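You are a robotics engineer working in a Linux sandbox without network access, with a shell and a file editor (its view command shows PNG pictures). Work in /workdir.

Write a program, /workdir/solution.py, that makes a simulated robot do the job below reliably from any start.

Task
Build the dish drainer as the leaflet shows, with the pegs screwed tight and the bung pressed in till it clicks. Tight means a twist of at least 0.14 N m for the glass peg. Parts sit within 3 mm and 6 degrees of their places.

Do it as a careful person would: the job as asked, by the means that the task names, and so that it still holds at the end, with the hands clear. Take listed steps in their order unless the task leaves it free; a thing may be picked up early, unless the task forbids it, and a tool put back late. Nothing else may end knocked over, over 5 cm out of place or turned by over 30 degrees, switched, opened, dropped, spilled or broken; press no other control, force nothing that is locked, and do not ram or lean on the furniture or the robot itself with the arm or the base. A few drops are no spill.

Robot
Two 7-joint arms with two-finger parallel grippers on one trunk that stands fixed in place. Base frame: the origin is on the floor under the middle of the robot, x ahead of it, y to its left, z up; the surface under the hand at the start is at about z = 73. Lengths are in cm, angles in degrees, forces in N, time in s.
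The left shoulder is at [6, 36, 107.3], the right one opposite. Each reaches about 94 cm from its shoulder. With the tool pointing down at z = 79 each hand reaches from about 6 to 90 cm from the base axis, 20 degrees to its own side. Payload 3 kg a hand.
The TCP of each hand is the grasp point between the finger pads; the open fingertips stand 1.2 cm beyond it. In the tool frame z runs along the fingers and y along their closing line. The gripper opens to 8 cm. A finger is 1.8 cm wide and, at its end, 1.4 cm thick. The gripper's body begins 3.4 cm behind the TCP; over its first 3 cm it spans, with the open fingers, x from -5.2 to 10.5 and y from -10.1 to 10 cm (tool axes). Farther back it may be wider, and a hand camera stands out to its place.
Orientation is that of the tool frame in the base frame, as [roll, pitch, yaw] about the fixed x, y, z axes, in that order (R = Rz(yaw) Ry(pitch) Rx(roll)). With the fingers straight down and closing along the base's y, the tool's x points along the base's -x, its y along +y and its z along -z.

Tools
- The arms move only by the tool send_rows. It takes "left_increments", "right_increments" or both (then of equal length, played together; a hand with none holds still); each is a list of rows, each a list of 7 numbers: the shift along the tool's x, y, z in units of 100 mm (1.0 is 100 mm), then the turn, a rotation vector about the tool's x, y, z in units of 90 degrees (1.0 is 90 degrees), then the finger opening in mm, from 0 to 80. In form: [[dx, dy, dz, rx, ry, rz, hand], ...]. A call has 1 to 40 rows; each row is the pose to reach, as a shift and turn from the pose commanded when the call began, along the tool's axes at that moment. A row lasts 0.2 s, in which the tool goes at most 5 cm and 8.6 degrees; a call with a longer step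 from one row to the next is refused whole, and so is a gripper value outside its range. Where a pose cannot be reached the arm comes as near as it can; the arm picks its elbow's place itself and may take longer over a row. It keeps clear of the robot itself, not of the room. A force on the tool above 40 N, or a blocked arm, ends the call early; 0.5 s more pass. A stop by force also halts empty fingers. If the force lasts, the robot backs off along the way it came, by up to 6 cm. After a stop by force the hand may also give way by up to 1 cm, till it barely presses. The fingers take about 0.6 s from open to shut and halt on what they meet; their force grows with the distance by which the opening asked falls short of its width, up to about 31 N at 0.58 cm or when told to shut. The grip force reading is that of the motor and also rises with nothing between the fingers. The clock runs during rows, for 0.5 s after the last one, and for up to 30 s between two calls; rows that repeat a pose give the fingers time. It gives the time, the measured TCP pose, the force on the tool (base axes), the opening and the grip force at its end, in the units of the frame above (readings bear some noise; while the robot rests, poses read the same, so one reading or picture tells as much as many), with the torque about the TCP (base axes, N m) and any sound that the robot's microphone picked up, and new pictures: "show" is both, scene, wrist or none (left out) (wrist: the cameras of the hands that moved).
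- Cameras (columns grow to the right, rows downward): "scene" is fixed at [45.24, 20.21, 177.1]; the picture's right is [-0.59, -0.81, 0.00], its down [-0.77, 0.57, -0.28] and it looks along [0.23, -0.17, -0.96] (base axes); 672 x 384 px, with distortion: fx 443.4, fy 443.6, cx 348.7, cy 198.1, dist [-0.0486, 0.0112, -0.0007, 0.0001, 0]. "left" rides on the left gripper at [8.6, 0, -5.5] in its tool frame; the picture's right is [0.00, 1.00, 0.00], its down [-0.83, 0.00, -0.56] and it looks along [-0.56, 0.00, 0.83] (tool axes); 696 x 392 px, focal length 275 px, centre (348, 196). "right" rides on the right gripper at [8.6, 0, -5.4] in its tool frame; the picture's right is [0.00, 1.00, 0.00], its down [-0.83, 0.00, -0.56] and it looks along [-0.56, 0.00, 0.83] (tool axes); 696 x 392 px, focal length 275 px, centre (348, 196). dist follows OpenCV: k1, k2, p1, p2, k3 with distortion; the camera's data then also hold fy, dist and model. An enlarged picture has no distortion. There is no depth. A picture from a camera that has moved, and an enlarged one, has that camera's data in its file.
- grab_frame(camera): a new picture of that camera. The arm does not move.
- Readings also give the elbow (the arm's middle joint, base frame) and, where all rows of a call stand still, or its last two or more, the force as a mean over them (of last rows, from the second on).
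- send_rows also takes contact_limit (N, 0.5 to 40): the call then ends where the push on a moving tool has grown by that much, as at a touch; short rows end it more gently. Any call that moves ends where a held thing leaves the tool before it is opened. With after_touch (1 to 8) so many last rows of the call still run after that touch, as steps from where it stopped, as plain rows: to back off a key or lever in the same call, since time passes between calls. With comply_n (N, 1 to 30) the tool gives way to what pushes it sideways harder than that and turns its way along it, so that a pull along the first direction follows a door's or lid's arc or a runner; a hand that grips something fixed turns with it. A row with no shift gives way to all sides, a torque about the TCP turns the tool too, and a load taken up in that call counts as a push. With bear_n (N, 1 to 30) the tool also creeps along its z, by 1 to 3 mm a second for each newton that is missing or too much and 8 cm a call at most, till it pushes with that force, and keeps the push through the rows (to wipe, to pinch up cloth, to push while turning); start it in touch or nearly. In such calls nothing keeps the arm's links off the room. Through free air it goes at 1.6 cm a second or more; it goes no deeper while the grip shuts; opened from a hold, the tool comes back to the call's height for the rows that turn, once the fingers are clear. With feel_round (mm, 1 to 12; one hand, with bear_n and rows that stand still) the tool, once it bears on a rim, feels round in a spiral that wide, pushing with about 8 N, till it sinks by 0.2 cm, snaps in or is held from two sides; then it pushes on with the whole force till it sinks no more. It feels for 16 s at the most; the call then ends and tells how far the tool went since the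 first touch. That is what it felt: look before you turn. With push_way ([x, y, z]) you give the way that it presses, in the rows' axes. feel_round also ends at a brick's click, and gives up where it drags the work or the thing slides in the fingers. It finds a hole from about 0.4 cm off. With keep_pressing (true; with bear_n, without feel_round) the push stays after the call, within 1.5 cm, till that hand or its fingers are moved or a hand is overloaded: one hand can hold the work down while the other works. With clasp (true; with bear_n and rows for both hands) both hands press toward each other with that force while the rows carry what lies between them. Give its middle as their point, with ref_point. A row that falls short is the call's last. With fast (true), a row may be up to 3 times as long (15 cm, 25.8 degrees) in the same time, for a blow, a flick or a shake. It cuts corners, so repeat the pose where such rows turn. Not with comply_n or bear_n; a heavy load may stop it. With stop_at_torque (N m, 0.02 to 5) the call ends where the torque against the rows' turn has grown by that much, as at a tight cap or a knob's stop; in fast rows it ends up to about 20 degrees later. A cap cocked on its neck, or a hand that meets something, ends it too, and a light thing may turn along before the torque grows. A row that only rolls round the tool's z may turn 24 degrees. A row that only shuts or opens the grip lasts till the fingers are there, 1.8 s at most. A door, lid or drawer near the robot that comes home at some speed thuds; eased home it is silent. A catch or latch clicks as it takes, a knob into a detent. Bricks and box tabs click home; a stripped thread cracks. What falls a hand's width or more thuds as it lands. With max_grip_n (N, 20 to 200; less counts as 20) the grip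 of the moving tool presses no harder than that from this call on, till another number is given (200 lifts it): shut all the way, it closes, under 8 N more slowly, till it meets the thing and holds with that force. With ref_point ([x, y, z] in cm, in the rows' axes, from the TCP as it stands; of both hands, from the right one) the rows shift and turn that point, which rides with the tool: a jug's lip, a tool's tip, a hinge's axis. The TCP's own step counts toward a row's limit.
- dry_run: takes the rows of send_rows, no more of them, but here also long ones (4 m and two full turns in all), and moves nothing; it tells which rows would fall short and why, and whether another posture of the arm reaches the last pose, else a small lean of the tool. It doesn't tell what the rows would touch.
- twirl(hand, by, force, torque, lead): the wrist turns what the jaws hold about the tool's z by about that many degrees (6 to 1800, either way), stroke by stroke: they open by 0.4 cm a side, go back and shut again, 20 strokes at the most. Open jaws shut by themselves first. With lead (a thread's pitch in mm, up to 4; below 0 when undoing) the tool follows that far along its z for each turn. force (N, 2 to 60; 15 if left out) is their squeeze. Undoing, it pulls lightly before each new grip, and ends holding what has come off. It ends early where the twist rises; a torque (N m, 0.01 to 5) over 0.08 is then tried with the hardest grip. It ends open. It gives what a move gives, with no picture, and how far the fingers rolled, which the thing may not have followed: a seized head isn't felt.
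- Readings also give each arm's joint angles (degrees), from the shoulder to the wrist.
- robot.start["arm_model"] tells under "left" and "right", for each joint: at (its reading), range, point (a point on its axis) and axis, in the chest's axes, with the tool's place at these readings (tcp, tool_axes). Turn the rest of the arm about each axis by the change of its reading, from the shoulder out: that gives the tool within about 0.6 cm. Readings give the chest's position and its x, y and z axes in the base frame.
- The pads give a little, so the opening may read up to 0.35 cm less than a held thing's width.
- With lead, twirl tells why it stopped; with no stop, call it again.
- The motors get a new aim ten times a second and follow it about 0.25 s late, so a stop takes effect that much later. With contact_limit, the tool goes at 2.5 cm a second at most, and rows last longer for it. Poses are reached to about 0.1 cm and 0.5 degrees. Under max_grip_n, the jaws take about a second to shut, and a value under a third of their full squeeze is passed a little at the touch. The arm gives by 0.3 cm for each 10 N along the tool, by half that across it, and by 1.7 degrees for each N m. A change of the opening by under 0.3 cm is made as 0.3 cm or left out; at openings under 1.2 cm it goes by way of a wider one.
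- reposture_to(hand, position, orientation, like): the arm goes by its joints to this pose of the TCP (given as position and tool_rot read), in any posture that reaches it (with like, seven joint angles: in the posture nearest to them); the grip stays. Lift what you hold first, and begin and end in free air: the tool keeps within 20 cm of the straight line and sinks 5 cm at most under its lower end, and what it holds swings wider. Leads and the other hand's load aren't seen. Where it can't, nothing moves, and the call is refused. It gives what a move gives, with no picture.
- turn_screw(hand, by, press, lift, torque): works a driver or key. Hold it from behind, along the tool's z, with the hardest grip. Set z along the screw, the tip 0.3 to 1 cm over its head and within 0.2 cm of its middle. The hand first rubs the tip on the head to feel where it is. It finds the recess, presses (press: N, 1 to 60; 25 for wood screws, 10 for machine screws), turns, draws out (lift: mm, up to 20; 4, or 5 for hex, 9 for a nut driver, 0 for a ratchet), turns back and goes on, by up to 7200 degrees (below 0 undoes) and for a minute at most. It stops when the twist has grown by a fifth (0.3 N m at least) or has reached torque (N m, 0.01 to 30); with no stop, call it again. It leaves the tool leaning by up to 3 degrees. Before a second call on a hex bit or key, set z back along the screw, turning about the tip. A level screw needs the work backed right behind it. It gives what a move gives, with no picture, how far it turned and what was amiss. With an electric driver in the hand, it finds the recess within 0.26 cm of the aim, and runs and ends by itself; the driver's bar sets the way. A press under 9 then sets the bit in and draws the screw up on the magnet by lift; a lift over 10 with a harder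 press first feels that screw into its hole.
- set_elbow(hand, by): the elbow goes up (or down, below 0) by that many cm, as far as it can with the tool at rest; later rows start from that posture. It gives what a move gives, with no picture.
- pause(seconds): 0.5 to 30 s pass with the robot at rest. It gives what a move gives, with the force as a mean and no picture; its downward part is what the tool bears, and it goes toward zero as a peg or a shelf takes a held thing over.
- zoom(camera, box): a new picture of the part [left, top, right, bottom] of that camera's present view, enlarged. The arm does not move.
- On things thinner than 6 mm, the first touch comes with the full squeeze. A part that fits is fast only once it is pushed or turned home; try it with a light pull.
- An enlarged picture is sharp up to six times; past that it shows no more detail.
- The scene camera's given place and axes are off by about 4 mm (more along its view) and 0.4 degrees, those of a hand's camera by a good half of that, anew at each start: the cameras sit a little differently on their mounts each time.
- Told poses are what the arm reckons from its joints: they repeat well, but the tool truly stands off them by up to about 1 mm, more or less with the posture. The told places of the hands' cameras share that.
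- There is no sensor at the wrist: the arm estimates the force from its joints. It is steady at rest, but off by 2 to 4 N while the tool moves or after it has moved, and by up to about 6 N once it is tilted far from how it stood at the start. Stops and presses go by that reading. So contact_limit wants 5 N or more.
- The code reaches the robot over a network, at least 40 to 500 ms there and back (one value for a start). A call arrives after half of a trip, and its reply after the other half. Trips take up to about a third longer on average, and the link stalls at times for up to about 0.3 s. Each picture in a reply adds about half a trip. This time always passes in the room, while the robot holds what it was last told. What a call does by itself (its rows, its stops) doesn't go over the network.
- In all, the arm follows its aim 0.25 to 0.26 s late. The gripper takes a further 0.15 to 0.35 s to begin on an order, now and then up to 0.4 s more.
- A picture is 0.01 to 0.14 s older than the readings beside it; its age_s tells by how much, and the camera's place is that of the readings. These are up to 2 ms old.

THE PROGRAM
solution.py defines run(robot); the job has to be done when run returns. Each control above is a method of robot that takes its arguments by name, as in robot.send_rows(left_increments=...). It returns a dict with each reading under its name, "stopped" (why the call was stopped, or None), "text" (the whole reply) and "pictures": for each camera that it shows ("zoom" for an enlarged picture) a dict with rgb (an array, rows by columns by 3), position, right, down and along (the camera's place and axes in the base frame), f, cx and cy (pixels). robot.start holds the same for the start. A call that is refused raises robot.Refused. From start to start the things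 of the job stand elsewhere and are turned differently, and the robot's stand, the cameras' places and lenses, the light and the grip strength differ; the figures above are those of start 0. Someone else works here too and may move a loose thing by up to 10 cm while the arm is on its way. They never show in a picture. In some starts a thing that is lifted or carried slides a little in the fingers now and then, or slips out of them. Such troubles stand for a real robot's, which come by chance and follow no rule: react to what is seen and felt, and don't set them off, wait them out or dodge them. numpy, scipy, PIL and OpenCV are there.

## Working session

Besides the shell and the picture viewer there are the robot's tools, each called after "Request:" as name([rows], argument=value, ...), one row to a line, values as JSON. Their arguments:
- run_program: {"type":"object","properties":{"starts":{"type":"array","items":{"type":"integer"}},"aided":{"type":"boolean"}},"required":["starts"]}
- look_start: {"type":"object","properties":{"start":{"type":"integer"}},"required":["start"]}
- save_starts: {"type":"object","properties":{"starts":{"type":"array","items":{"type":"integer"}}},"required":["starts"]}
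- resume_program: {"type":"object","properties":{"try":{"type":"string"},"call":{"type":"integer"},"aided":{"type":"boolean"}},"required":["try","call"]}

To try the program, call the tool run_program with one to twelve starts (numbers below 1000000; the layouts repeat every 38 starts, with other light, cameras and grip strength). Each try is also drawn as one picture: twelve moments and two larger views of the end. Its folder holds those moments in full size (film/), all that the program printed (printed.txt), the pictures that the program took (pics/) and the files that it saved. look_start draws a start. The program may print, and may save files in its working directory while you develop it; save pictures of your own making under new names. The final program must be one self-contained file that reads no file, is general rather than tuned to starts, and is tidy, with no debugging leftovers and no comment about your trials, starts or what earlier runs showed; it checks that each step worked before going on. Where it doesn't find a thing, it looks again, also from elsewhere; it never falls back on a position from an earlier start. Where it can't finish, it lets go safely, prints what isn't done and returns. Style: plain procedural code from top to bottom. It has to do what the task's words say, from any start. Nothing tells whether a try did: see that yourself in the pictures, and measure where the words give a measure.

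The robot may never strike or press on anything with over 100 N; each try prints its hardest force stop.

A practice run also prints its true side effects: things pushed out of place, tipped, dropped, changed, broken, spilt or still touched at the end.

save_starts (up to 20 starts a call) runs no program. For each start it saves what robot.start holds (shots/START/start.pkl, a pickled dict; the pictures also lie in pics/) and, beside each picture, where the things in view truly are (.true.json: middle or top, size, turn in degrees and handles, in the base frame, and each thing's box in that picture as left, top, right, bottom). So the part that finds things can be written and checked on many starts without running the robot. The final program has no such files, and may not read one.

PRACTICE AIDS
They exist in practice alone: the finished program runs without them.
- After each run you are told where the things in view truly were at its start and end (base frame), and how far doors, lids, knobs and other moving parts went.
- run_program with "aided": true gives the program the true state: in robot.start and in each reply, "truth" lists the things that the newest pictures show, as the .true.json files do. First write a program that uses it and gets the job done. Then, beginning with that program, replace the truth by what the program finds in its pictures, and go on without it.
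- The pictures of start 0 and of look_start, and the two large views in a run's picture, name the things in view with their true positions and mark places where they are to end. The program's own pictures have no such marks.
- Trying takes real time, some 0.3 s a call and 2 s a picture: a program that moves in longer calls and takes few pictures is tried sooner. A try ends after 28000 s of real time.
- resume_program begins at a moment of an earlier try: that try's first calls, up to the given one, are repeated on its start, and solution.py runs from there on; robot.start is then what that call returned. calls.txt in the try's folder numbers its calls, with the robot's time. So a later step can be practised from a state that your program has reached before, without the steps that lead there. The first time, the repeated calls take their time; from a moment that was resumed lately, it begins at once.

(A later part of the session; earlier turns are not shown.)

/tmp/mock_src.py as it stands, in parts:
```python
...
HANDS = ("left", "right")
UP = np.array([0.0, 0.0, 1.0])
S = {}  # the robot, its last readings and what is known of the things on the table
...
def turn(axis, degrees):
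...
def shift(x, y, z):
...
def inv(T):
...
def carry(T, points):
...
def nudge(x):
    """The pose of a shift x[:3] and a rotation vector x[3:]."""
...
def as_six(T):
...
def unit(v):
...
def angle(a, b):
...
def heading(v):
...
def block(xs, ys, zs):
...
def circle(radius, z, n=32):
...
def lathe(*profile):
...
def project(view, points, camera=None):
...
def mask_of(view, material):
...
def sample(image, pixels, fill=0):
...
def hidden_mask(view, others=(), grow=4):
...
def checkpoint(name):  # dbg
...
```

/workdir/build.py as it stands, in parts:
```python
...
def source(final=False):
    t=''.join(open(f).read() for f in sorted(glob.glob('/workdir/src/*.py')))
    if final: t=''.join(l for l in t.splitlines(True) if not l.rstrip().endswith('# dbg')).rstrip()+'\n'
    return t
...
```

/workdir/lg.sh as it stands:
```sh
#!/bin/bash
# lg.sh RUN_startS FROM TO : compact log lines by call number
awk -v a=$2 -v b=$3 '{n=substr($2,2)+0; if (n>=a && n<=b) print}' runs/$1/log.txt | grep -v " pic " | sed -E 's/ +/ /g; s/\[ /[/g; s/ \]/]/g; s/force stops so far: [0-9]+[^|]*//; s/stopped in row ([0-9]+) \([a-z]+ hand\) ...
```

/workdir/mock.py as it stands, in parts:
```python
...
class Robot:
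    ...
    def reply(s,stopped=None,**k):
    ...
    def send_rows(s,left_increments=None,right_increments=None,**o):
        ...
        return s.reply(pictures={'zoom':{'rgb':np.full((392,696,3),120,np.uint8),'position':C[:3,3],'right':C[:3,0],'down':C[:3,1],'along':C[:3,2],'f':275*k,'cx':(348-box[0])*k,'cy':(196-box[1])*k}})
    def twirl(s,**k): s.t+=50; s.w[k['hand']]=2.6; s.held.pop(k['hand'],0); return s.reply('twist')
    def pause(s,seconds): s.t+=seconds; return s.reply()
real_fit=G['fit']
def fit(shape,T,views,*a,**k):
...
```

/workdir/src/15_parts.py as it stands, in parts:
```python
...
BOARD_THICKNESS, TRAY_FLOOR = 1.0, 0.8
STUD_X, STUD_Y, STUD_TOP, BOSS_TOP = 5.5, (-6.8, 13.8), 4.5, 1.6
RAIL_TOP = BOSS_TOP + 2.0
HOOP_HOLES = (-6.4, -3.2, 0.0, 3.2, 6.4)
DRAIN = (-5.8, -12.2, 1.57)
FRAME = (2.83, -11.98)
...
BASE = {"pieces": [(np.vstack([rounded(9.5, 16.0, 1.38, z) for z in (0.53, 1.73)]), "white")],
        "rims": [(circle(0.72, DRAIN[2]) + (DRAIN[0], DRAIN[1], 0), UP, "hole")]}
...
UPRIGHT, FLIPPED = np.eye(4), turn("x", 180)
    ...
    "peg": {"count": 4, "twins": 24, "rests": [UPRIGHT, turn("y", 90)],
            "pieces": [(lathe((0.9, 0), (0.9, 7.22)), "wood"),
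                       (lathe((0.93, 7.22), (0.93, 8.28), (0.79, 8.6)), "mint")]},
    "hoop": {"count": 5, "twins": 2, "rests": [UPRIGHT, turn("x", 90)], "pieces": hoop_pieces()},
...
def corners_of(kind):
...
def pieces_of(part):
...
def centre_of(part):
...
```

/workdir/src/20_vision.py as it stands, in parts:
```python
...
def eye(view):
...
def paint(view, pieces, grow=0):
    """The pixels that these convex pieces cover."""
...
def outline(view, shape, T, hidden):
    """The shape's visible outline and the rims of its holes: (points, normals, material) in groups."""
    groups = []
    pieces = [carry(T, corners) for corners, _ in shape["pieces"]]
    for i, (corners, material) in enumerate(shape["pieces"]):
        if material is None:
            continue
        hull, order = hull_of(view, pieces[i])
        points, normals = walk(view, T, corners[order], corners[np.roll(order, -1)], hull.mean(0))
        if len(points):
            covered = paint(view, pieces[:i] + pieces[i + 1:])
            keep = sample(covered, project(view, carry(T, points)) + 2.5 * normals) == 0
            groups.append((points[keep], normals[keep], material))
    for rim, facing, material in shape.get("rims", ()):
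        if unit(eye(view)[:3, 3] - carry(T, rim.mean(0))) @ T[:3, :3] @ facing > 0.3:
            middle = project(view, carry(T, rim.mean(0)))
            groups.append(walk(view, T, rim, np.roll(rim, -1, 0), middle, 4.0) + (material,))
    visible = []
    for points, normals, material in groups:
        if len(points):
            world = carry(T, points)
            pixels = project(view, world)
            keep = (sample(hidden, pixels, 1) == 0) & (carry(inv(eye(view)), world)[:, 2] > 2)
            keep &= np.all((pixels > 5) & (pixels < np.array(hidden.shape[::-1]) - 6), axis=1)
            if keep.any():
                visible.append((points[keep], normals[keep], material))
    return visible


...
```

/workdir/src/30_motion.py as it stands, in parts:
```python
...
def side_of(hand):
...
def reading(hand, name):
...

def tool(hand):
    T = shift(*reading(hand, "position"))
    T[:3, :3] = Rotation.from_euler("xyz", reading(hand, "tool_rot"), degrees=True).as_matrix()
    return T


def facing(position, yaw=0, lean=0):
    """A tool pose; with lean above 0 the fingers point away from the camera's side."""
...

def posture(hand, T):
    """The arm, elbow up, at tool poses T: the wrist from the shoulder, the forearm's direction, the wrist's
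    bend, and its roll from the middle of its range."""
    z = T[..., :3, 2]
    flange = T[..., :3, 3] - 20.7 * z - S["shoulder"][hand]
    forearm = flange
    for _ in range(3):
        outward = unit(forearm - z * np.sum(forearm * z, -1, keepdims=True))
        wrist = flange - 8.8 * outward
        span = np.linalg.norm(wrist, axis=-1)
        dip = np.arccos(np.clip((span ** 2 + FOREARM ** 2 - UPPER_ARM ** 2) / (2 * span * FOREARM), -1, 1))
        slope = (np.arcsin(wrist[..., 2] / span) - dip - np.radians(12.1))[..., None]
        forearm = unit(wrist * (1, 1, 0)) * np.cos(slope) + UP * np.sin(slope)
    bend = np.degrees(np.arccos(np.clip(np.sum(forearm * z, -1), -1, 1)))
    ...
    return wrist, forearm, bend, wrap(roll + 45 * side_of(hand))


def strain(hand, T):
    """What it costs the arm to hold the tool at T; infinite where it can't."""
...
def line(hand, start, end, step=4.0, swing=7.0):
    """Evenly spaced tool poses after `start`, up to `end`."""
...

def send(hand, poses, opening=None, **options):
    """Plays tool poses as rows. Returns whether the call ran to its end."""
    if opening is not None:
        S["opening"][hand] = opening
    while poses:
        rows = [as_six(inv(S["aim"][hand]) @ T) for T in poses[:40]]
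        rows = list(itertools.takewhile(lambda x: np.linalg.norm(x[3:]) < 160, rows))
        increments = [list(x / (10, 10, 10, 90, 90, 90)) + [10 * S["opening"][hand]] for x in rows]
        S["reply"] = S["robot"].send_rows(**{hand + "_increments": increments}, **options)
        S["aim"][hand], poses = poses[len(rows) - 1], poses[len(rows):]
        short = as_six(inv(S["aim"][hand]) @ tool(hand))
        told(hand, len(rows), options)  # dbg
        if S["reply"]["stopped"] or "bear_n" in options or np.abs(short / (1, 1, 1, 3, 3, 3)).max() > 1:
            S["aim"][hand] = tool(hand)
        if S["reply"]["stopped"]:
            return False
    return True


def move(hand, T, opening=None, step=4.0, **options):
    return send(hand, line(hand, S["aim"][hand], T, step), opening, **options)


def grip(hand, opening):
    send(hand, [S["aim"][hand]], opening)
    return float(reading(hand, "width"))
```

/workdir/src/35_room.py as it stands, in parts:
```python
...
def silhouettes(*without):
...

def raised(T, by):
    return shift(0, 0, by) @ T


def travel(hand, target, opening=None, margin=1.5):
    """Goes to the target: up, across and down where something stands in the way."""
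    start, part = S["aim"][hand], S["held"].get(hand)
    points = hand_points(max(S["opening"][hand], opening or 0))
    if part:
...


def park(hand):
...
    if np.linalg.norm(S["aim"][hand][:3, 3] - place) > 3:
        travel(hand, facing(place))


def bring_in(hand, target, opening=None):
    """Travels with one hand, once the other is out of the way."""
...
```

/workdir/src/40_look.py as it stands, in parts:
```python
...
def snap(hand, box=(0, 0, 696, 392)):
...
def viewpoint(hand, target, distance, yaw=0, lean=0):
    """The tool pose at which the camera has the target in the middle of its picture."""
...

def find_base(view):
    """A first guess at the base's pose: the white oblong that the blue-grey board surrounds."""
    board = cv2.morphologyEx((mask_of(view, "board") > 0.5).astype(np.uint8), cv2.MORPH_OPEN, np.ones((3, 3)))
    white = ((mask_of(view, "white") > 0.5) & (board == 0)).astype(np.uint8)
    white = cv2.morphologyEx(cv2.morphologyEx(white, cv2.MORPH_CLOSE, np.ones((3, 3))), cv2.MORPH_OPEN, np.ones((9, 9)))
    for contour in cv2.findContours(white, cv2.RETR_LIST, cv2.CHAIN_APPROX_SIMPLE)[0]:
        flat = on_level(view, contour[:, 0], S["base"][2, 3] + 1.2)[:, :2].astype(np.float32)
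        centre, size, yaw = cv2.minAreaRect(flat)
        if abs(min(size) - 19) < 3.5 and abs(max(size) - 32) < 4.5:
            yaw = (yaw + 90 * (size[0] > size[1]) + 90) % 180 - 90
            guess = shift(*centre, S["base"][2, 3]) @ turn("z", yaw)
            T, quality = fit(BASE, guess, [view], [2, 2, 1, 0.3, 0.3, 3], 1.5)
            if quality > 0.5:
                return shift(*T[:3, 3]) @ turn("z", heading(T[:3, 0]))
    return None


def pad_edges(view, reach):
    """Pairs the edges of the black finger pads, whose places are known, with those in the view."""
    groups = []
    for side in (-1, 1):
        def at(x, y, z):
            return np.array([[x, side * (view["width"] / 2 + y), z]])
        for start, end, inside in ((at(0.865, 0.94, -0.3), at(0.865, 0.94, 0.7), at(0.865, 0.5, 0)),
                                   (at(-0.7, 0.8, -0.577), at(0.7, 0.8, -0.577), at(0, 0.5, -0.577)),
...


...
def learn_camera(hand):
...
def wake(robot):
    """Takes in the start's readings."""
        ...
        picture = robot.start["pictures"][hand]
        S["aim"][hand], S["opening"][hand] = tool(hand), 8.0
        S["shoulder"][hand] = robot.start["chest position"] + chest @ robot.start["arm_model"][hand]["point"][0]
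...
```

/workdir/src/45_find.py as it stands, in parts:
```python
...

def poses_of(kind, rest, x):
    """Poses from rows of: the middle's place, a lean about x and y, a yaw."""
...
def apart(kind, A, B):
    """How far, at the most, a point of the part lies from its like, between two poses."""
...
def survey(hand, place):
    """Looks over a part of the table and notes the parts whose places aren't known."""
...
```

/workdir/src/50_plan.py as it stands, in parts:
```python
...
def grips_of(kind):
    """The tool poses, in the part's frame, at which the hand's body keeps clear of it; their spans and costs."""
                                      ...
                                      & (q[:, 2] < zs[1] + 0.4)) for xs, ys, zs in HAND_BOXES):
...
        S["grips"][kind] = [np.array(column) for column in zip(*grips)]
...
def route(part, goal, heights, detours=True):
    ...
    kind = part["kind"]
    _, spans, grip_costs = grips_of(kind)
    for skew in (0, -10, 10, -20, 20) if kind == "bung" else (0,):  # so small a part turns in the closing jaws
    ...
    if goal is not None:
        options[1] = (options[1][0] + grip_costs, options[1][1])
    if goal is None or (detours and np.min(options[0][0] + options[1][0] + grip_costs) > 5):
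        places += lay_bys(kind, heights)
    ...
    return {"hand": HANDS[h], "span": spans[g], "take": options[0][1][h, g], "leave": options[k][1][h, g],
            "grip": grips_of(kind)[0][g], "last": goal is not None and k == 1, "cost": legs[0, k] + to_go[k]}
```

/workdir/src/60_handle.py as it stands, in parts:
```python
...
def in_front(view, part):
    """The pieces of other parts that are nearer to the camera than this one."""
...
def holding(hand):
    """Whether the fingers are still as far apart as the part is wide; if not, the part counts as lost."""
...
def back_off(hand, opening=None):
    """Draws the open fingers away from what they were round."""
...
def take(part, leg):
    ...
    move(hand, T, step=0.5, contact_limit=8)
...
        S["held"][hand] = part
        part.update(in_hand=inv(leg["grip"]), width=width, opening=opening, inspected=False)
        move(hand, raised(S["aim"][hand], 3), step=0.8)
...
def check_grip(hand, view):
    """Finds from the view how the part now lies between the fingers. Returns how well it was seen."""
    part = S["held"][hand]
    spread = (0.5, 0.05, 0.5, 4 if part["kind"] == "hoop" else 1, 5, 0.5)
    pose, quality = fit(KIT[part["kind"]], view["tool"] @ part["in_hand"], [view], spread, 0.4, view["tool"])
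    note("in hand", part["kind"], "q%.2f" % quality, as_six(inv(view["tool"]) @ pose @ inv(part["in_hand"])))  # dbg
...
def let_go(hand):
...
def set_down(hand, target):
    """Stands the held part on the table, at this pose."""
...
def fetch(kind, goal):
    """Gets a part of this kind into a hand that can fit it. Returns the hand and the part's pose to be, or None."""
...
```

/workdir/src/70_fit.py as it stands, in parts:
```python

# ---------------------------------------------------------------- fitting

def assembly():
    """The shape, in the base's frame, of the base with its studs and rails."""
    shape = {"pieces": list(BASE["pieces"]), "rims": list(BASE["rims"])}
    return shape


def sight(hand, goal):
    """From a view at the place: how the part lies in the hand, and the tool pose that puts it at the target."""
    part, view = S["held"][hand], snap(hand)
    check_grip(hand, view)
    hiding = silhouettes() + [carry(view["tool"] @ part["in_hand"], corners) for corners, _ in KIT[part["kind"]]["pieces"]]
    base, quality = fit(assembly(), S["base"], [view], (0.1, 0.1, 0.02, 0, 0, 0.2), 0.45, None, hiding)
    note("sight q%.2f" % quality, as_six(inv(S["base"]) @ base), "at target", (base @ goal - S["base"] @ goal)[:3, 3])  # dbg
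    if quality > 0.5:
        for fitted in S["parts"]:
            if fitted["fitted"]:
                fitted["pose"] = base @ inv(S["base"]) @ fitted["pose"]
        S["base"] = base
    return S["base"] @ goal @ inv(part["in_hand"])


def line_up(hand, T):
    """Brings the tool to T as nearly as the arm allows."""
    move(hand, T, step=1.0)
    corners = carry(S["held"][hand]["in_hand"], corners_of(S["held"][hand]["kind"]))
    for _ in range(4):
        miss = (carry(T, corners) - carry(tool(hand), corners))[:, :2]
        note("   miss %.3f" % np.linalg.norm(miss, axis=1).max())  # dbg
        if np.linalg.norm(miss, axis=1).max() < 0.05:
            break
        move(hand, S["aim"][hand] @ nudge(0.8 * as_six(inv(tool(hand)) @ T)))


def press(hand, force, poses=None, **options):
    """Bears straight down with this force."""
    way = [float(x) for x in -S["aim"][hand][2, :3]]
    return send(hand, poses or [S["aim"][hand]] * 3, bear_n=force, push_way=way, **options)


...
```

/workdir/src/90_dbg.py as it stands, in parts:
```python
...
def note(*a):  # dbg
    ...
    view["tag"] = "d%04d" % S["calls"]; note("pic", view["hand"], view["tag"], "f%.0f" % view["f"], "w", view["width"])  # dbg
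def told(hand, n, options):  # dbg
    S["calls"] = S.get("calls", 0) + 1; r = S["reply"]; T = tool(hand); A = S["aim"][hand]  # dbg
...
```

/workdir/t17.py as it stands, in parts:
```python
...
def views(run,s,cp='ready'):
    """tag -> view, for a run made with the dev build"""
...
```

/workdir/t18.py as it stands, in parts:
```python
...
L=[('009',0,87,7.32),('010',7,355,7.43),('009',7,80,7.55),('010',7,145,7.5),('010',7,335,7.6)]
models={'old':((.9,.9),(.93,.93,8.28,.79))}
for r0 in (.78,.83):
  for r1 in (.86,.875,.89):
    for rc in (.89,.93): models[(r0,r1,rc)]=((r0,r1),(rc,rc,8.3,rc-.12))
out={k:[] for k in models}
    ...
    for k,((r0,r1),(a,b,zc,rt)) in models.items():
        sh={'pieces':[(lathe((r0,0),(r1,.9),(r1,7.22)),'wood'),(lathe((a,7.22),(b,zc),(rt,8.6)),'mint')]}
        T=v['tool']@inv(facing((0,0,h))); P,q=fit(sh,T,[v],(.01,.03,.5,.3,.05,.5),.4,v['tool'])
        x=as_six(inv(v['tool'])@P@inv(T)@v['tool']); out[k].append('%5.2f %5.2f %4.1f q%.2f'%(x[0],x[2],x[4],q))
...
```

```bash
cd /workdir && cat > ed.py <<'E'
def sub(f,*pairs):
    t=open('/workdir/src/'+f).read()
    for a,b in zip(pairs[::2],pairs[1::2]):
        assert a in t,(f,a); t=t.replace(a,b)
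    open('/workdir/src/'+f,'w').write(t)
def cut(f,a,b,new):
    """replace from the first a up to the next b (None: the end)"""
    t=open('/workdir/src/'+f).read(); i=t.index(a); j=len(t) if b is None else t.index(b,i+1)
    open('/workdir/src/'+f,'w').write(t[:i]+new+t[j:])
E
python3 - <<'E'
from ed import *
sub('20_vision.py','''            covered = paint(view, pieces[:i] + pieces[i + 1:])
''','''            covered = paint(view, [pieces[j] for j, (_, its) in enumerate(shape["pieces"])
                                   if j != i and (its == material or distances[j] < distances[i])])
''','''    for i, (corners, material) in enumerate(shape["pieces"]):
''','''    distances = [np.linalg.norm(piece.mean(0) - eye(view)[:3, 3]) for piece in pieces]
    for i, (corners, material) in enumerate(shape["pieces"]):
''')
t=open('t18.py').read()
t=t.replace("(.78,.83)","(.8,)").replace("(.86,.875,.89)","(.88,.9)").replace("for rc in (.89,.93): models[(r0,r1,rc)]=((r0,r1),(rc,rc,8.3,rc-.12))","for rc,zb in ((.92,7.2),(.92,7.1),(.95,7.2)): models[(r0,r1,rc,zb)]=((r0,r1),(rc,zb,8.3,.8))").replace("lathe((a,7.22),(b,zc)","lathe((a,b),(a,zc)").replace("models={'old':((.9,.9),(.93,.93,8.28,.79))}","models={}").replace("'mint')]}","'mint')],'rims':[(circle(rt,8.6),UP,'crease')]}").replace("7.6)]","7.56)]")
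open('t18.py','w').write(t)
E
python3 t18.py;  sed -i 's/(.01,.03,.5,.3,.05,.5)/(.5,.03,.5,.3,5,.5)/' t18.py && python3 t18.py
```

```text
(0.8, 0.88, 0.92, 7.2) -0.00  0.06 -0.0 q0.86 |  0.00  0.15  0.0 q0.73 |  0.00  0.12  0.0 q0.80 | -0.00  0.08 -0.0 q0.81 |  0.00  0.20  0.0 q0.85
(0.8, 0.88, 0.92, 7.1) -0.00  0.06  0.0 q0.78 |  0.00  0.14  0.0 q0.63 |  0.00  0.11  0.0 q0.72 | -0.00  0.08 -0.0 q0.73 |  0.00  0.19  0.0 q0.78
(0.8, 0.88, 0.95, 7.2) -0.00  0.06  0.0 q0.85 |  0.00  0.15  0.0 q0.68 |  0.00  0.11  0.0 q0.78 | -0.00  0.08 -0.0 q0.81 |  0.00  0.19  0.0 q0.83
(0.8, 0.9, 0.92, 7.2) -0.00  0.07 -0.0 q0.85 |  0.00  0.15  0.0 q0.77 |  0.00  0.12  0.0 q0.80 | -0.00  0.08 -0.0 q0.81 |  0.00  0.20  0.0 q0.81
(0.8, 0.9, 0.92, 7.1) -0.00  0.06 -0.0 q0.78 |  0.00  0.14  0.0 q0.67 | -0.00  0.11  0.0 q0.73 | -0.00  0.08 -0.0 q0.73 | -0.00  0.19  0.0 q0.73
(0.8, 0.9, 0.95, 7.2) -0.00  0.06 -0.0 q0.85 |  0.00  0.15  0.0 q0.73 |  0.00  0.12  0.0 q0.80 | -0.00  0.08 -0.0 q0.81 |  0.00  0.19  0.0 q0.78
(0.8, 0.88, 0.92, 7.2) -0.04  0.08  0.0 q0.83 |  0.37 -0.12 -1.8 q0.72 |  0.04  0.10  0.5 q0.80 | -0.00  0.07 -0.5 q0.84 |  0.09  0.15  0.5 q0.87
(0.8, 0.88, 0.92, 7.1) -0.09  0.11  0.2 q0.76 |  0.23 -0.01 -1.0 q0.65 | -0.04  0.14  0.8 q0.78 | -0.08  0.11 -0.2 q0.79 | -0.03  0.21  0.6 q0.83
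(0.8, 0.88, 0.95, 7.2) -0.06  0.09  0.1 q0.82 |  0.23 -0.02 -1.1 q0.76 |  0.02  0.11  0.6 q0.80 | -0.04  0.09 -0.3 q0.86 |  0.04  0.18  0.7 q0.86
(0.8, 0.9, 0.92, 7.2) -0.07  0.10  0.0 q0.83 |  0.22 -0.01 -1.1 q0.74 | -0.01  0.13  0.6 q0.84 | -0.04  0.09 -0.5 q0.84 |  0.04  0.18  0.2 q0.84
(0.8, 0.9, 0.92, 7.1) -0.14  0.13  0.3 q0.81 |  0.20 -0.00 -1.0 q0.64 | -0.09  0.17  0.9 q0.80 | -0.14  0.15 -0.0 q0.82 | -0.08  0.23  0.6 q0.81
(0.8, 0.9, 0.95, 7.2) -0.10  0.11  0.1 q0.83 |  0.20  0.00 -1.0 q0.74 | -0.03  0.14  0.7 q0.81 | -0.07  0.11 -0.4 q0.84 | -0.00  0.20  0.3 q0.83
```

```bash
cd /workdir && python3 - <<'E'
from ed import *
import re,glob
sub('15_parts.py','''            "pieces": [(lathe((0.9, 0), (0.9, 7.22)), "wood"),
                       (lathe((0.93, 7.22), (0.93, 8.28), (0.79, 8.6)), "mint")]},''','''            "rims": [(circle(0.8, 8.6), UP, "crease")],
            "pieces": [(lathe((0.8, 0), (0.9, 0.9), (0.9, 7.2)), "wood"),
                       (lathe((0.92, 7.2), (0.92, 8.3), (0.8, 8.6)), "mint")]},''')
cut('30_motion.py','def send(',None,'''def send(hand, poses, opening=None, **options):
    """Plays tool poses as rows. Returns whether the call ran to its end."""
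    if opening is not None:
        S["opening"][hand] = opening
    start = tool(hand)
    while poses:
        rows = [as_six(inv(start) @ T) for T in poses[:40]]
        rows = list(itertools.takewhile(lambda x: np.linalg.norm(x[3:]) < 160, rows))
        increments = [list(x / (10, 10, 10, 90, 90, 90)) + [10 * S["opening"][hand]] for x in rows]
        S["reply"] = S["robot"].send_rows(**{hand + "_increments": increments}, **options)
        start, poses = poses[len(rows) - 1], poses[len(rows):]
        told(hand, len(rows), options, start)  # dbg
        if S["reply"]["stopped"]:
            return False
    return True


def move(hand, T, opening=None, step=4.0, **options):
    return send(hand, line(hand, tool(hand), T, step), opening, **options)


def grip(hand, opening):
    send(hand, [tool(hand)], opening)
    return float(reading(hand, "width"))


def press(hand, force, poses=None):
    """Bears straight down with this force, and eases off again. Returns what was heard."""
    way = [float(x) for x in -tool(hand)[2, :3]]
    send(hand, poses or [tool(hand)] * 3, bear_n=force, push_way=way)
    heard = S["reply"]["text"]
    if not S["reply"]["stopped"]:
        move(hand, raised(tool(hand), 0.04 * max(reading(hand, "contact_force")[2] - 2, 0)))
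    return heard


def tuck(hand):
    """Raises an elbow that has wandered out to one side."""
    left = np.cross(UP, unit(posture(hand, tool(hand))[0] * (1, 1, 0)))
    if abs((reading(hand, "elbow") - S["shoulder"][hand]) @ left) > 4:
        S["reply"] = S["robot"].set_elbow(hand=hand, by=20)
        told(hand, 0, "set_elbow", tool(hand))  # dbg
''')
sub('30_motion.py','''def posture(''','''def raised(T, by):
    return shift(0, 0, by) @ T


def posture(''')
sub('35_room.py','''def raised(T, by):
    return shift(0, 0, by) @ T


''','','''    start, part = S["aim"][hand], S["held"].get(hand)
''','''    tuck(hand)
    start, part = tool(hand), S["held"].get(hand)
''','''    place = S["board"][:3, 3] + (-24, 42 * side_of(hand), 28)
''','''    place = np.array([53, S["board"][1, 3] + 43 * side_of(hand), S["board"][2, 3] + 29])
''')
for f in glob.glob('src/*.py'):
    t=open(f).read(); t=t.replace('S["aim"][hand], S["opening"][hand] = tool(hand), 8.0','S["opening"][hand] = 8.0').replace(' aim={},',''); t=t.replace('S["aim"][hand]','tool(hand)'); open(f,'w').write(t)
cut('90_dbg.py','def told',None,'''def told(hand, n, options, A):  # dbg
    S["calls"] = S.get("calls", 0) + 1; r = S["reply"]; T = tool(hand)  # dbg
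    more = " | ".join(l for l in r["text"].split("\\n") if not l.startswith(("left_", "right_", "chest", "time_s", "stops so far", "force stops so", "hardest press")) and "joints allow" not in l)  # dbg
    if isinstance(options, dict): options = " ".join("%s=%s" % (k[:7], v) for k, v in options.items() if k != "push_way")  # dbg
    note("  ", hand[0], n, T[:3, 3], "y%.0f t%.0f" % (heading(-T[:3, 0]), angle(-UP, T[:3, 2])), "e", T[:3, 3] - A[:3, 3], Rotation.from_matrix(T[:3, :3] @ A[:3, :3].T).as_rotvec(degrees=True).round(1), "F", reading(hand, "contact_force"), "T", reading(hand, "torque"), "w", reading(hand, "width"), "q", np.r_[reading(hand, "joint angles"), reading(hand, "elbow")].round(0).astype(int), options or "", more)  # dbg
''')
cut('40_look.py','def find_base','def pad_edges','''def find_base(view):
    """The base's pose, or None: where a white rim of its size has the blue-grey board all round it."""
    chance = np.random.default_rng(0)
    hidden = hidden_mask(view) > 0
    board, white = mask_of(view, "board"), mask_of(view, "white")
    contrast = np.where(hidden, 0, board - white).astype(np.float32)
    along = np.linspace(0, 1, 8)[:, None, None]
    corners = block((-1, 1), (-1, 1), (1,))[[0, 1, 3, 2]]
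    ring = (corners + along * (np.roll(corners, 1, 0) - corners)).reshape(-1, 3)
    points = np.vstack([ring * (10.7, 17.2, 1.2), ring * (8.7, 15.2, 1.2), ring * (4, 10, 1.2)])
    weights = np.repeat([1, -0.7, -0.3], len(ring)) / len(ring)
    x = np.zeros((1, 6))
    for scale in 0.5 ** np.arange(6):
        x = np.repeat(x, 6000 // len(x), 0)
        x[:, [0, 1, 5]] += chance.uniform(-1, 1, (len(x), 3)) * scale * np.array([14, 14, 25])
        T = S["base"] @ poses_of(UPRIGHT, x)
        pixels = np.clip(project(view, points @ T[:, :3, :3].transpose(0, 2, 1) + T[:, None, :3, 3]), -9, 999)
        x = x[np.argsort(-sample(contrast, pixels) @ weights)[:20]]
    T, quality = fit(BASE, S["base"] @ nudge(x[0]), [view], [2, 2, 0.5, 0, 0, 3], 1.2)
    note("find base q%.2f" % quality, as_six(T))  # dbg
    return T if quality > 0.5 else None


''')
sub('45_find.py','def poses_of(kind, rest, x)','def poses_of(rest, x)','poses_of(kind, rest, x)','poses_of(rest, x)')
sub('50_plan.py','''                        grips.append((G, (width, opening), cost + min(abs(slant), 60) / 25 + 2 * np.hypot(x, z - 0.3)))''',
'''                        grips.append((G, (width, opening), cost + min(abs(slant), 60) / 25 + 2 * np.hypot(x, z - 0.3)))''',
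'''        options[1] = (options[1][0] + grip_costs, options[1][1])
''','''        askew = (kind == "peg") * (np.abs(grips[:, 2, 2]) < 0.999)  # a peg is turned by the wrist
        options[1] = (options[1][0] + np.where(askew, np.inf, grip_costs), options[1][1])
''','    _, spans, grip_costs = grips_of(kind)','    grips, spans, grip_costs = grips_of(kind)','"grip": grips_of(kind)[0][g]','"grip": grips[g]')
sub('60_handle.py','''    if np.linalg.norm(tool(hand)[:3, 3] - T[:3, 3]) < 0.3 and -0.35 < grip(hand, 0) - width < 0.25:
        S["held"][hand] = part
        part.update(in_hand=inv(leg["grip"]), width''','''    miss = as_six(inv(T) @ tool(hand))
    if np.linalg.norm(miss[:3]) < 0.45 and -0.35 < grip(hand, 0) - width < 0.25:
        S["held"][hand] = part
        part.update(in_hand=inv(leg["grip"] @ nudge(miss * (1, 0, 1, 0, 1, 0))), home=pose)
        part.update(width''','''    spread = (0.5, 0.05, 0.5, 4 if part["kind"] == "hoop" else 1, 5, 0.5)
''','''    spread = {"hoop": (0.5, 0.05, 0.5, 4, 5, 0.5), "peg": (0.1, 0.05, 0.5, 0.3, 0.5, 0.5)}.get(
        part["kind"], (0.5, 0.05, 0.5, 1, 5, 0.5))
''')
open('src/70_fit.py','w').write('''

# ---------------------------------------------------------------- fitting

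# how deep each part goes into its place, how far short of that it may seem to stay, and the push that ends it
FITS = {"rail": (STUD_TOP - BOSS_TOP, 0.3, 12), "peg": (0.5, 0.3, 5), "hoop": (1.4, 0.35, 12),
        "bung": (0.77, 0.25, 28), "holder": (0.95, 0.35, 10), "divider": (8.7, 0.5, 8)}
THREAD, PITCH, TIGHT = 0.4, 0.1, 0.25  # a peg's travel on its stud; the twist asked, with a margin, in N m


def base_moved(base):
    for part in S["parts"]:
        if part["fitted"]:
            part["pose"] = base @ inv(S["base"]) @ part["pose"]
    S["base"] = base


def seek_base(hand):
    """Looks for the base from above. Returns whether it was found."""
    for yaw, distance in ((0, 36), (40, 42), (-40, 42)):
        bring_in(hand, viewpoint(hand, S["base"][:3, 3], distance, yaw * side_of(hand), 8))
        base = find_base(snap(hand))
        if base is not None:
            base_moved(base)
            return True
    return False


def follow_base(view, hiding):
    """Corrects the base's pose from a view at close range. Returns whether it was where it was thought to be."""
    base, quality = fit(BASE, S["base"], [view], (0.1, 0.1, 0.02, 0, 0, 0.2), 0.45, None, silhouettes() + hiding)
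    note("base q%.2f" % quality, as_six(inv(S["base"]) @ base), as_six(inv(S["board"]) @ base))  # dbg
    if quality > 0.6:
        base_moved(base)
    return quality > 0.6


def sight(hand, goal, height):
    """Hovers over the goal and looks at the held part and the base. Returns the tool pose that fits the part."""
    for _ in range(2):
        part = S["held"][hand]
        travel(hand, raised(S["base"] @ goal, height) @ inv(part["in_hand"]))
        if not holding(hand):
            return None
        view = snap(hand)
        check_grip(hand, view)
        if follow_base(view, pieces_of(dict(part, pose=view["tool"] @ part["in_hand"]))):
            return S["base"] @ goal @ inv(part["in_hand"])
        if not seek_base(hand) or not holding(hand):
            break
    return None


def line_up(hand, T):
    """Brings the held part, with the tool at T, as near to its place as the arm allows."""
    corners = carry(S["held"][hand]["in_hand"], corners_of(S["held"][hand]["kind"]))
    for _ in range(3):
        move(hand, T, step=1.0)
        if np.linalg.norm((carry(T, corners) - carry(tool(hand), corners))[:, :2], axis=1).max() < 0.08:
            break


def wiggle(hand, T, phase):
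    """Bears lightly on the held part and stirs it about the place of T, so that it finds its way in."""
    here = shift(*(T - tool(hand))[:2, 3] / 2, 0) @ tool(hand)
    poses = []
    for k in range(1, 31):
        radius, a = 0.28 * np.sin(np.pi * k / 30), k + phase
        poses.append(shift(radius * np.cos(a), radius * np.sin(a), 0) @ here @ turn("z", 2.5 * radius * np.sin(1.7 * a)))
    return press(hand, 6, poses)


def insert(hand, goal):
    """Lowers the held part into its place. Returns whether it went home."""
    kind = S["held"][hand]["kind"]
    depth, slack, force = FITS[kind]
    for _ in range(3):
        T = sight(hand, goal, depth + 1.5)
        if T is None:
            return False
        line_up(hand, raised(T, depth + 0.3))
        move(hand, raised(tool(hand), -depth - 0.7), step=0.15 if depth < 5 else 0.25, contact_limit=7)
        for phase in range(4):
            short = tool(hand)[2, 3] - T[2, 3]
            note("insert", kind, "short %.2f" % short, "of", depth)  # dbg
            if not holding(hand):
                return False
            if short < slack or (kind == "bung" and phase):
                heard = press(hand, force)
                note("insert pressed", "short %.2f" % (tool(hand)[2, 3] - T[2, 3]), "click" in heard)  # dbg
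                if tool(hand)[2, 3] - T[2, 3] < slack or "click" in heard:
                    return holding(hand)
            if phase < 3:
                wiggle(hand, T, 2 * phase)
        move(hand, raised(T, depth + 1.5), step=0.8)
        if not holding(hand):
            return False
    return False


def screw(hand):
    """Turns the peg between the fingers till it is tight. Returns whether the twist rose to what was asked."""
    for _ in range(4):
        S["reply"] = S["robot"].twirl(hand=hand, by=1800, force=15, torque=TIGHT, lead=10 * PITCH)
        told(hand, 0, "twirl", tool(hand))  # dbg
        if S["reply"]["stopped"]:
            return "torque asked" in S["reply"]["stopped"]
    return False


def in_place(part, hand):
    """Looks whether the part sits where it was left."""
    view = snap(hand)
    follow_base(view, [])
    pose, quality = fit(KIT[part["kind"]], part["pose"], [view], (0.3, 0.3, 0.3, 3, 3, 3), 0.5,
                        shift(*centre_of(part)), in_front(view, part))
    note("in place", part["kind"], "q%.2f" % quality, as_six(inv(S["base"]) @ pose), "apart %.2f" % apart(part["kind"], pose, part["pose"]))  # dbg
    return True


def install(kind, goal):
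    """Fetches a part of this kind and fits it at the goal, a pose in the base's frame. Returns the part, or None."""
    for _ in range(4):
        got = fetch(kind, S["base"] @ goal)
        if got is None:
            return None
        hand, turned = got[0], inv(S["base"]) @ got[1]
        part = S["held"][hand]
        if insert(hand, turned):
            if kind == "peg":
                screw(hand)
                turned = raised(turned, -THREAD)
            let_go(hand)
            part["pose"], part["fitted"] = S["base"] @ turned, True
            if in_place(part, hand):
                return part
        elif holding(hand):
            set_down(hand, part["home"])
    return None


def draw_nearer():
    """Pulls the base a little toward the robot if a stud lies too far off for an upright hand."""
    def out_of_reach(by):
        tops = [carry(S["base"], (STUD_X - by, y, RAIL_TOP + 7.7)) for y in STUD_Y]
        return any(min(strain(hand, facing(top)) for hand in HANDS) > 1.2 for top in tops)

    by = next((by for by in np.arange(0, 4.3, 0.3) if not out_of_reach(by)), 4.3)
    if by:
        behind_rim = S["base"] @ facing((-7.4, 0, TRAY_FLOOR + 1.5))
        hand = min(HANDS, key=lambda h: strain(h, behind_rim))
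        bring_in(hand, raised(behind_rim, 4), 5.0)
        move(hand, behind_rim, step=0.5, contact_limit=7)
        move(hand, tool(hand) @ shift(by + 0.7, 0, 0), step=0.4, contact_limit=20)
        move(hand, tool(hand) @ shift(-0.5, 0, 0))
        back_off(hand)
        base_moved(S["base"] @ shift(-by, 0, 0))
        seek_base(hand)


def get_ready(robot):
    """Finds the base, learns how the cameras sit and notes where the parts lie. Returns whether that went well."""
    wake(robot)
    S["board"] = S["base"] = shift(70, 0, 74)
    S["parts"] = [{"kind": kind, "pose": None, "seen": None, "fitted": False, "inspected": False}
                  for kind in KIT for _ in range(KIT[kind]["count"])]
    move("left", facing((53, 43, 103)))
    move("right", facing((54, -5, 110)))
    base = find_base(snap("right"))
    if base is not None:
        S["base"] = base
    elif not seek_base("right"):
        return False
    S["board"], bases = S["base"], []
    for hand in ("right", "left"):
        base, quality = learn_camera(hand)
        bases.append(as_six(base) * (1, 1, 1, 0, 0, 1))
        S["board"] = S["base"] = nudge(np.mean(bases, 0))
        survey(hand, (1, 28 * side_of(hand), 0))
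    return True
''')
open('src/80_run.py','w').write('''

def steps():
    """The leaflet's steps: each part's kind and its pose in the base's frame as it is put in."""
    middle = np.mean(STUD_Y)
    return ([("rail", shift(x, middle, BOSS_TOP) @ turn("z", 90)) for x in (STUD_X, -STUD_X)]
            + [("peg", shift(x, y, RAIL_TOP + THREAD)) for x in (STUD_X, -STUD_X) for y in STUD_Y]
            + [("hoop", shift(0, middle + y, RAIL_TOP - FITS["hoop"][0])) for y in HOOP_HOLES]
            + [("bung", shift(*DRAIN[:2], DRAIN[2] - FITS["bung"][0])), ("holder", shift(*FRAME, TRAY_FLOOR)),
               ("divider", shift(*FRAME, TRAY_FLOOR + 0.3) @ turn("z", 90))])
''')
t=open('mock.py').read().replace("s.reply('twist')","s.reply('torque asked')").replace("    def pause(","    def set_elbow(s,**k): return s.reply()\n    def pause("); open('mock.py','w').write(t)
E
cat > e8.py <<'E'
def run(robot):
    try:
        get_ready(robot); checkpoint('ready')
        draw_nearer()
        for k,(kind,goal) in enumerate(steps()):
            if k in (3,4,7,8,9): continue
            part=install(kind,goal); note('STEP',k,kind,part is not None); checkpoint('s%d'%k)
        # strip test
        hand='right' if S['base'][1,3]<0 else 'left'
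        for tq in (.35,.5,.8):
            T=S['base']@facing((-STUD_X,STUD_Y[1],RAIL_TOP+7.5)); bring_in('left',raised(T,4),3.2); move('left',T,step=.5,contact_limit=7)
            S['reply']=robot.twirl(hand='left',by=90,force=15,torque=tq,lead=1.); told('left',0,'twirl %s'%tq,tool('left')); back_off('left',3.2); follow_base(snap('left'),[])
    except Exception:
        note(traceback.format_exc()); print(traceback.format_exc()[-200:])
E
python3 mock.py 12 e8.py; grep -E "leg|STEP|Error" /tmp/mock/log.txt | cut -c1-150; cat > t19.py <<'E'
from t17 import *
for run,s in (('010',0),('010',7),('009',2)):
    V=views(run,s); B=S['base']
    for n in (3,):
        S['base']=shift(70,0,74); t0=time.time(); find_base(V(n)); print(B[:3,3],time.time()-t0)
E
python3 t19.py
```

```text
sim 519 s, calls 237, cpu 32 s strained rows: 0
47.9 #45 leg rail left 14.9 True [ 74.27 -12.7   75.75  -0.   -22.5    0.    -0.  ] [ 82.    15.23  77.35 -22.5    0.     0.   -90.  ]
71.8 #61 STEP 0 rail True
92.2 #74 leg rail right 10.3 True [ 86.05 -18.66  75.78   0.52 -14.99   0.     2.  ] [71.   10.34 77.38 15.   -0.    0.   90.  ]
116.0 #90 STEP 1 rail True
150.3 #114 STEP 2 peg False
150.3 #114 leg peg left 4.1 True [ 56.5   8.5  80.5  -0.   -0.    0.  -30. ] [ 71.   22.3  85.5  -0.   -0.    0.  -15. ]
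222.0 #133 STEP 5 peg True
222.0 #133 leg hoop left 5.0 True [84.46 36.5  82.93 -0.   -7.5   0.    0.  ] [76.46  5.6  84.73 -0.   -7.5   0.    0.  ]
243.1 #148 STEP 6 hoop True
243.1 #148 leg hoop left 5.0 True [84.46 33.3  82.93 -0.   -7.5   0.   -0.  ] [76.46 18.4  84.73 -0.   -7.5   0.   -0.  ]
264.0 #163 STEP 10 hoop True
272.5 #170 leg bung right 13.1 True [ 90.58 -29.04  75.95  -5.44 -21.83   0.   -14.  ] [ 70.86  -3.86  76.75  15.91  15.91  -0.   135.  ]
295.2 #185 STEP 11 bung True
295.2 #185 leg holder left 8.6 True [ 71.41  42.16  82.38   6.95  21.4   -0.   -18.  ] [  79.22   -3.48   83.18   -0.    -22.5     0.   -180.  ]
322.3 #203 STEP 12 holder True
322.3 #203 leg divider left 16.2 True [ 69.2   33.03  84.25 -22.5    0.     0.   -90.  ] [ 79.33  -1.75  85.35 -22.5    0.     0.   -90.  ]
349.0 #219 STEP 13 divider True
find base q0.99 [71.42 -1.33 74.18  0.   -0.    0.01]
[71.49 -1.38 73.98] 0.3687918186187744
find base q1.00 [66.41  3.58 74.05  0.    0.    0.23]
[66.5   3.54 74.  ] 0.3622608184814453
find base q0.95 [76.36  3.55 74.12 -0.   -0.    0.04]
[76.5   3.53 73.91] 0.3286123275756836
```

```bash
cd /workdir && ls && wc -l src/*.py
```

```text
build.py
e1.py
e2.py
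e3.py
e4.py
e5.py
e6.py
e7.py
e8.py
ed.py
geo.py
lg.sh
lib0.py
lib1.py
mock.py
mont.py
pics
runs
shots
solution.py
src
start0
t1.py
t10.py
t11.py
t12.py
t13.py
t14.py
t15.py
t16.py
t17.py
t18.py
t19.py
t2.py
t3.py
t4.py
t5.py
t6.py
t7.py
t8.py
t9.py
v
   93 src/10_head.py
  115 src/15_parts.py
  244 src/20_vision.py
  126 src/30_motion.py
  113 src/35_room.py
  121 src/40_look.py
  225 src/45_find.py
   93 src/50_plan.py
  137 src/60_handle.py
  180 src/70_fit.py
   10 src/80_run.py
   18 src/90_dbg.py
    6 src/91_dev.py
 1481 total
```

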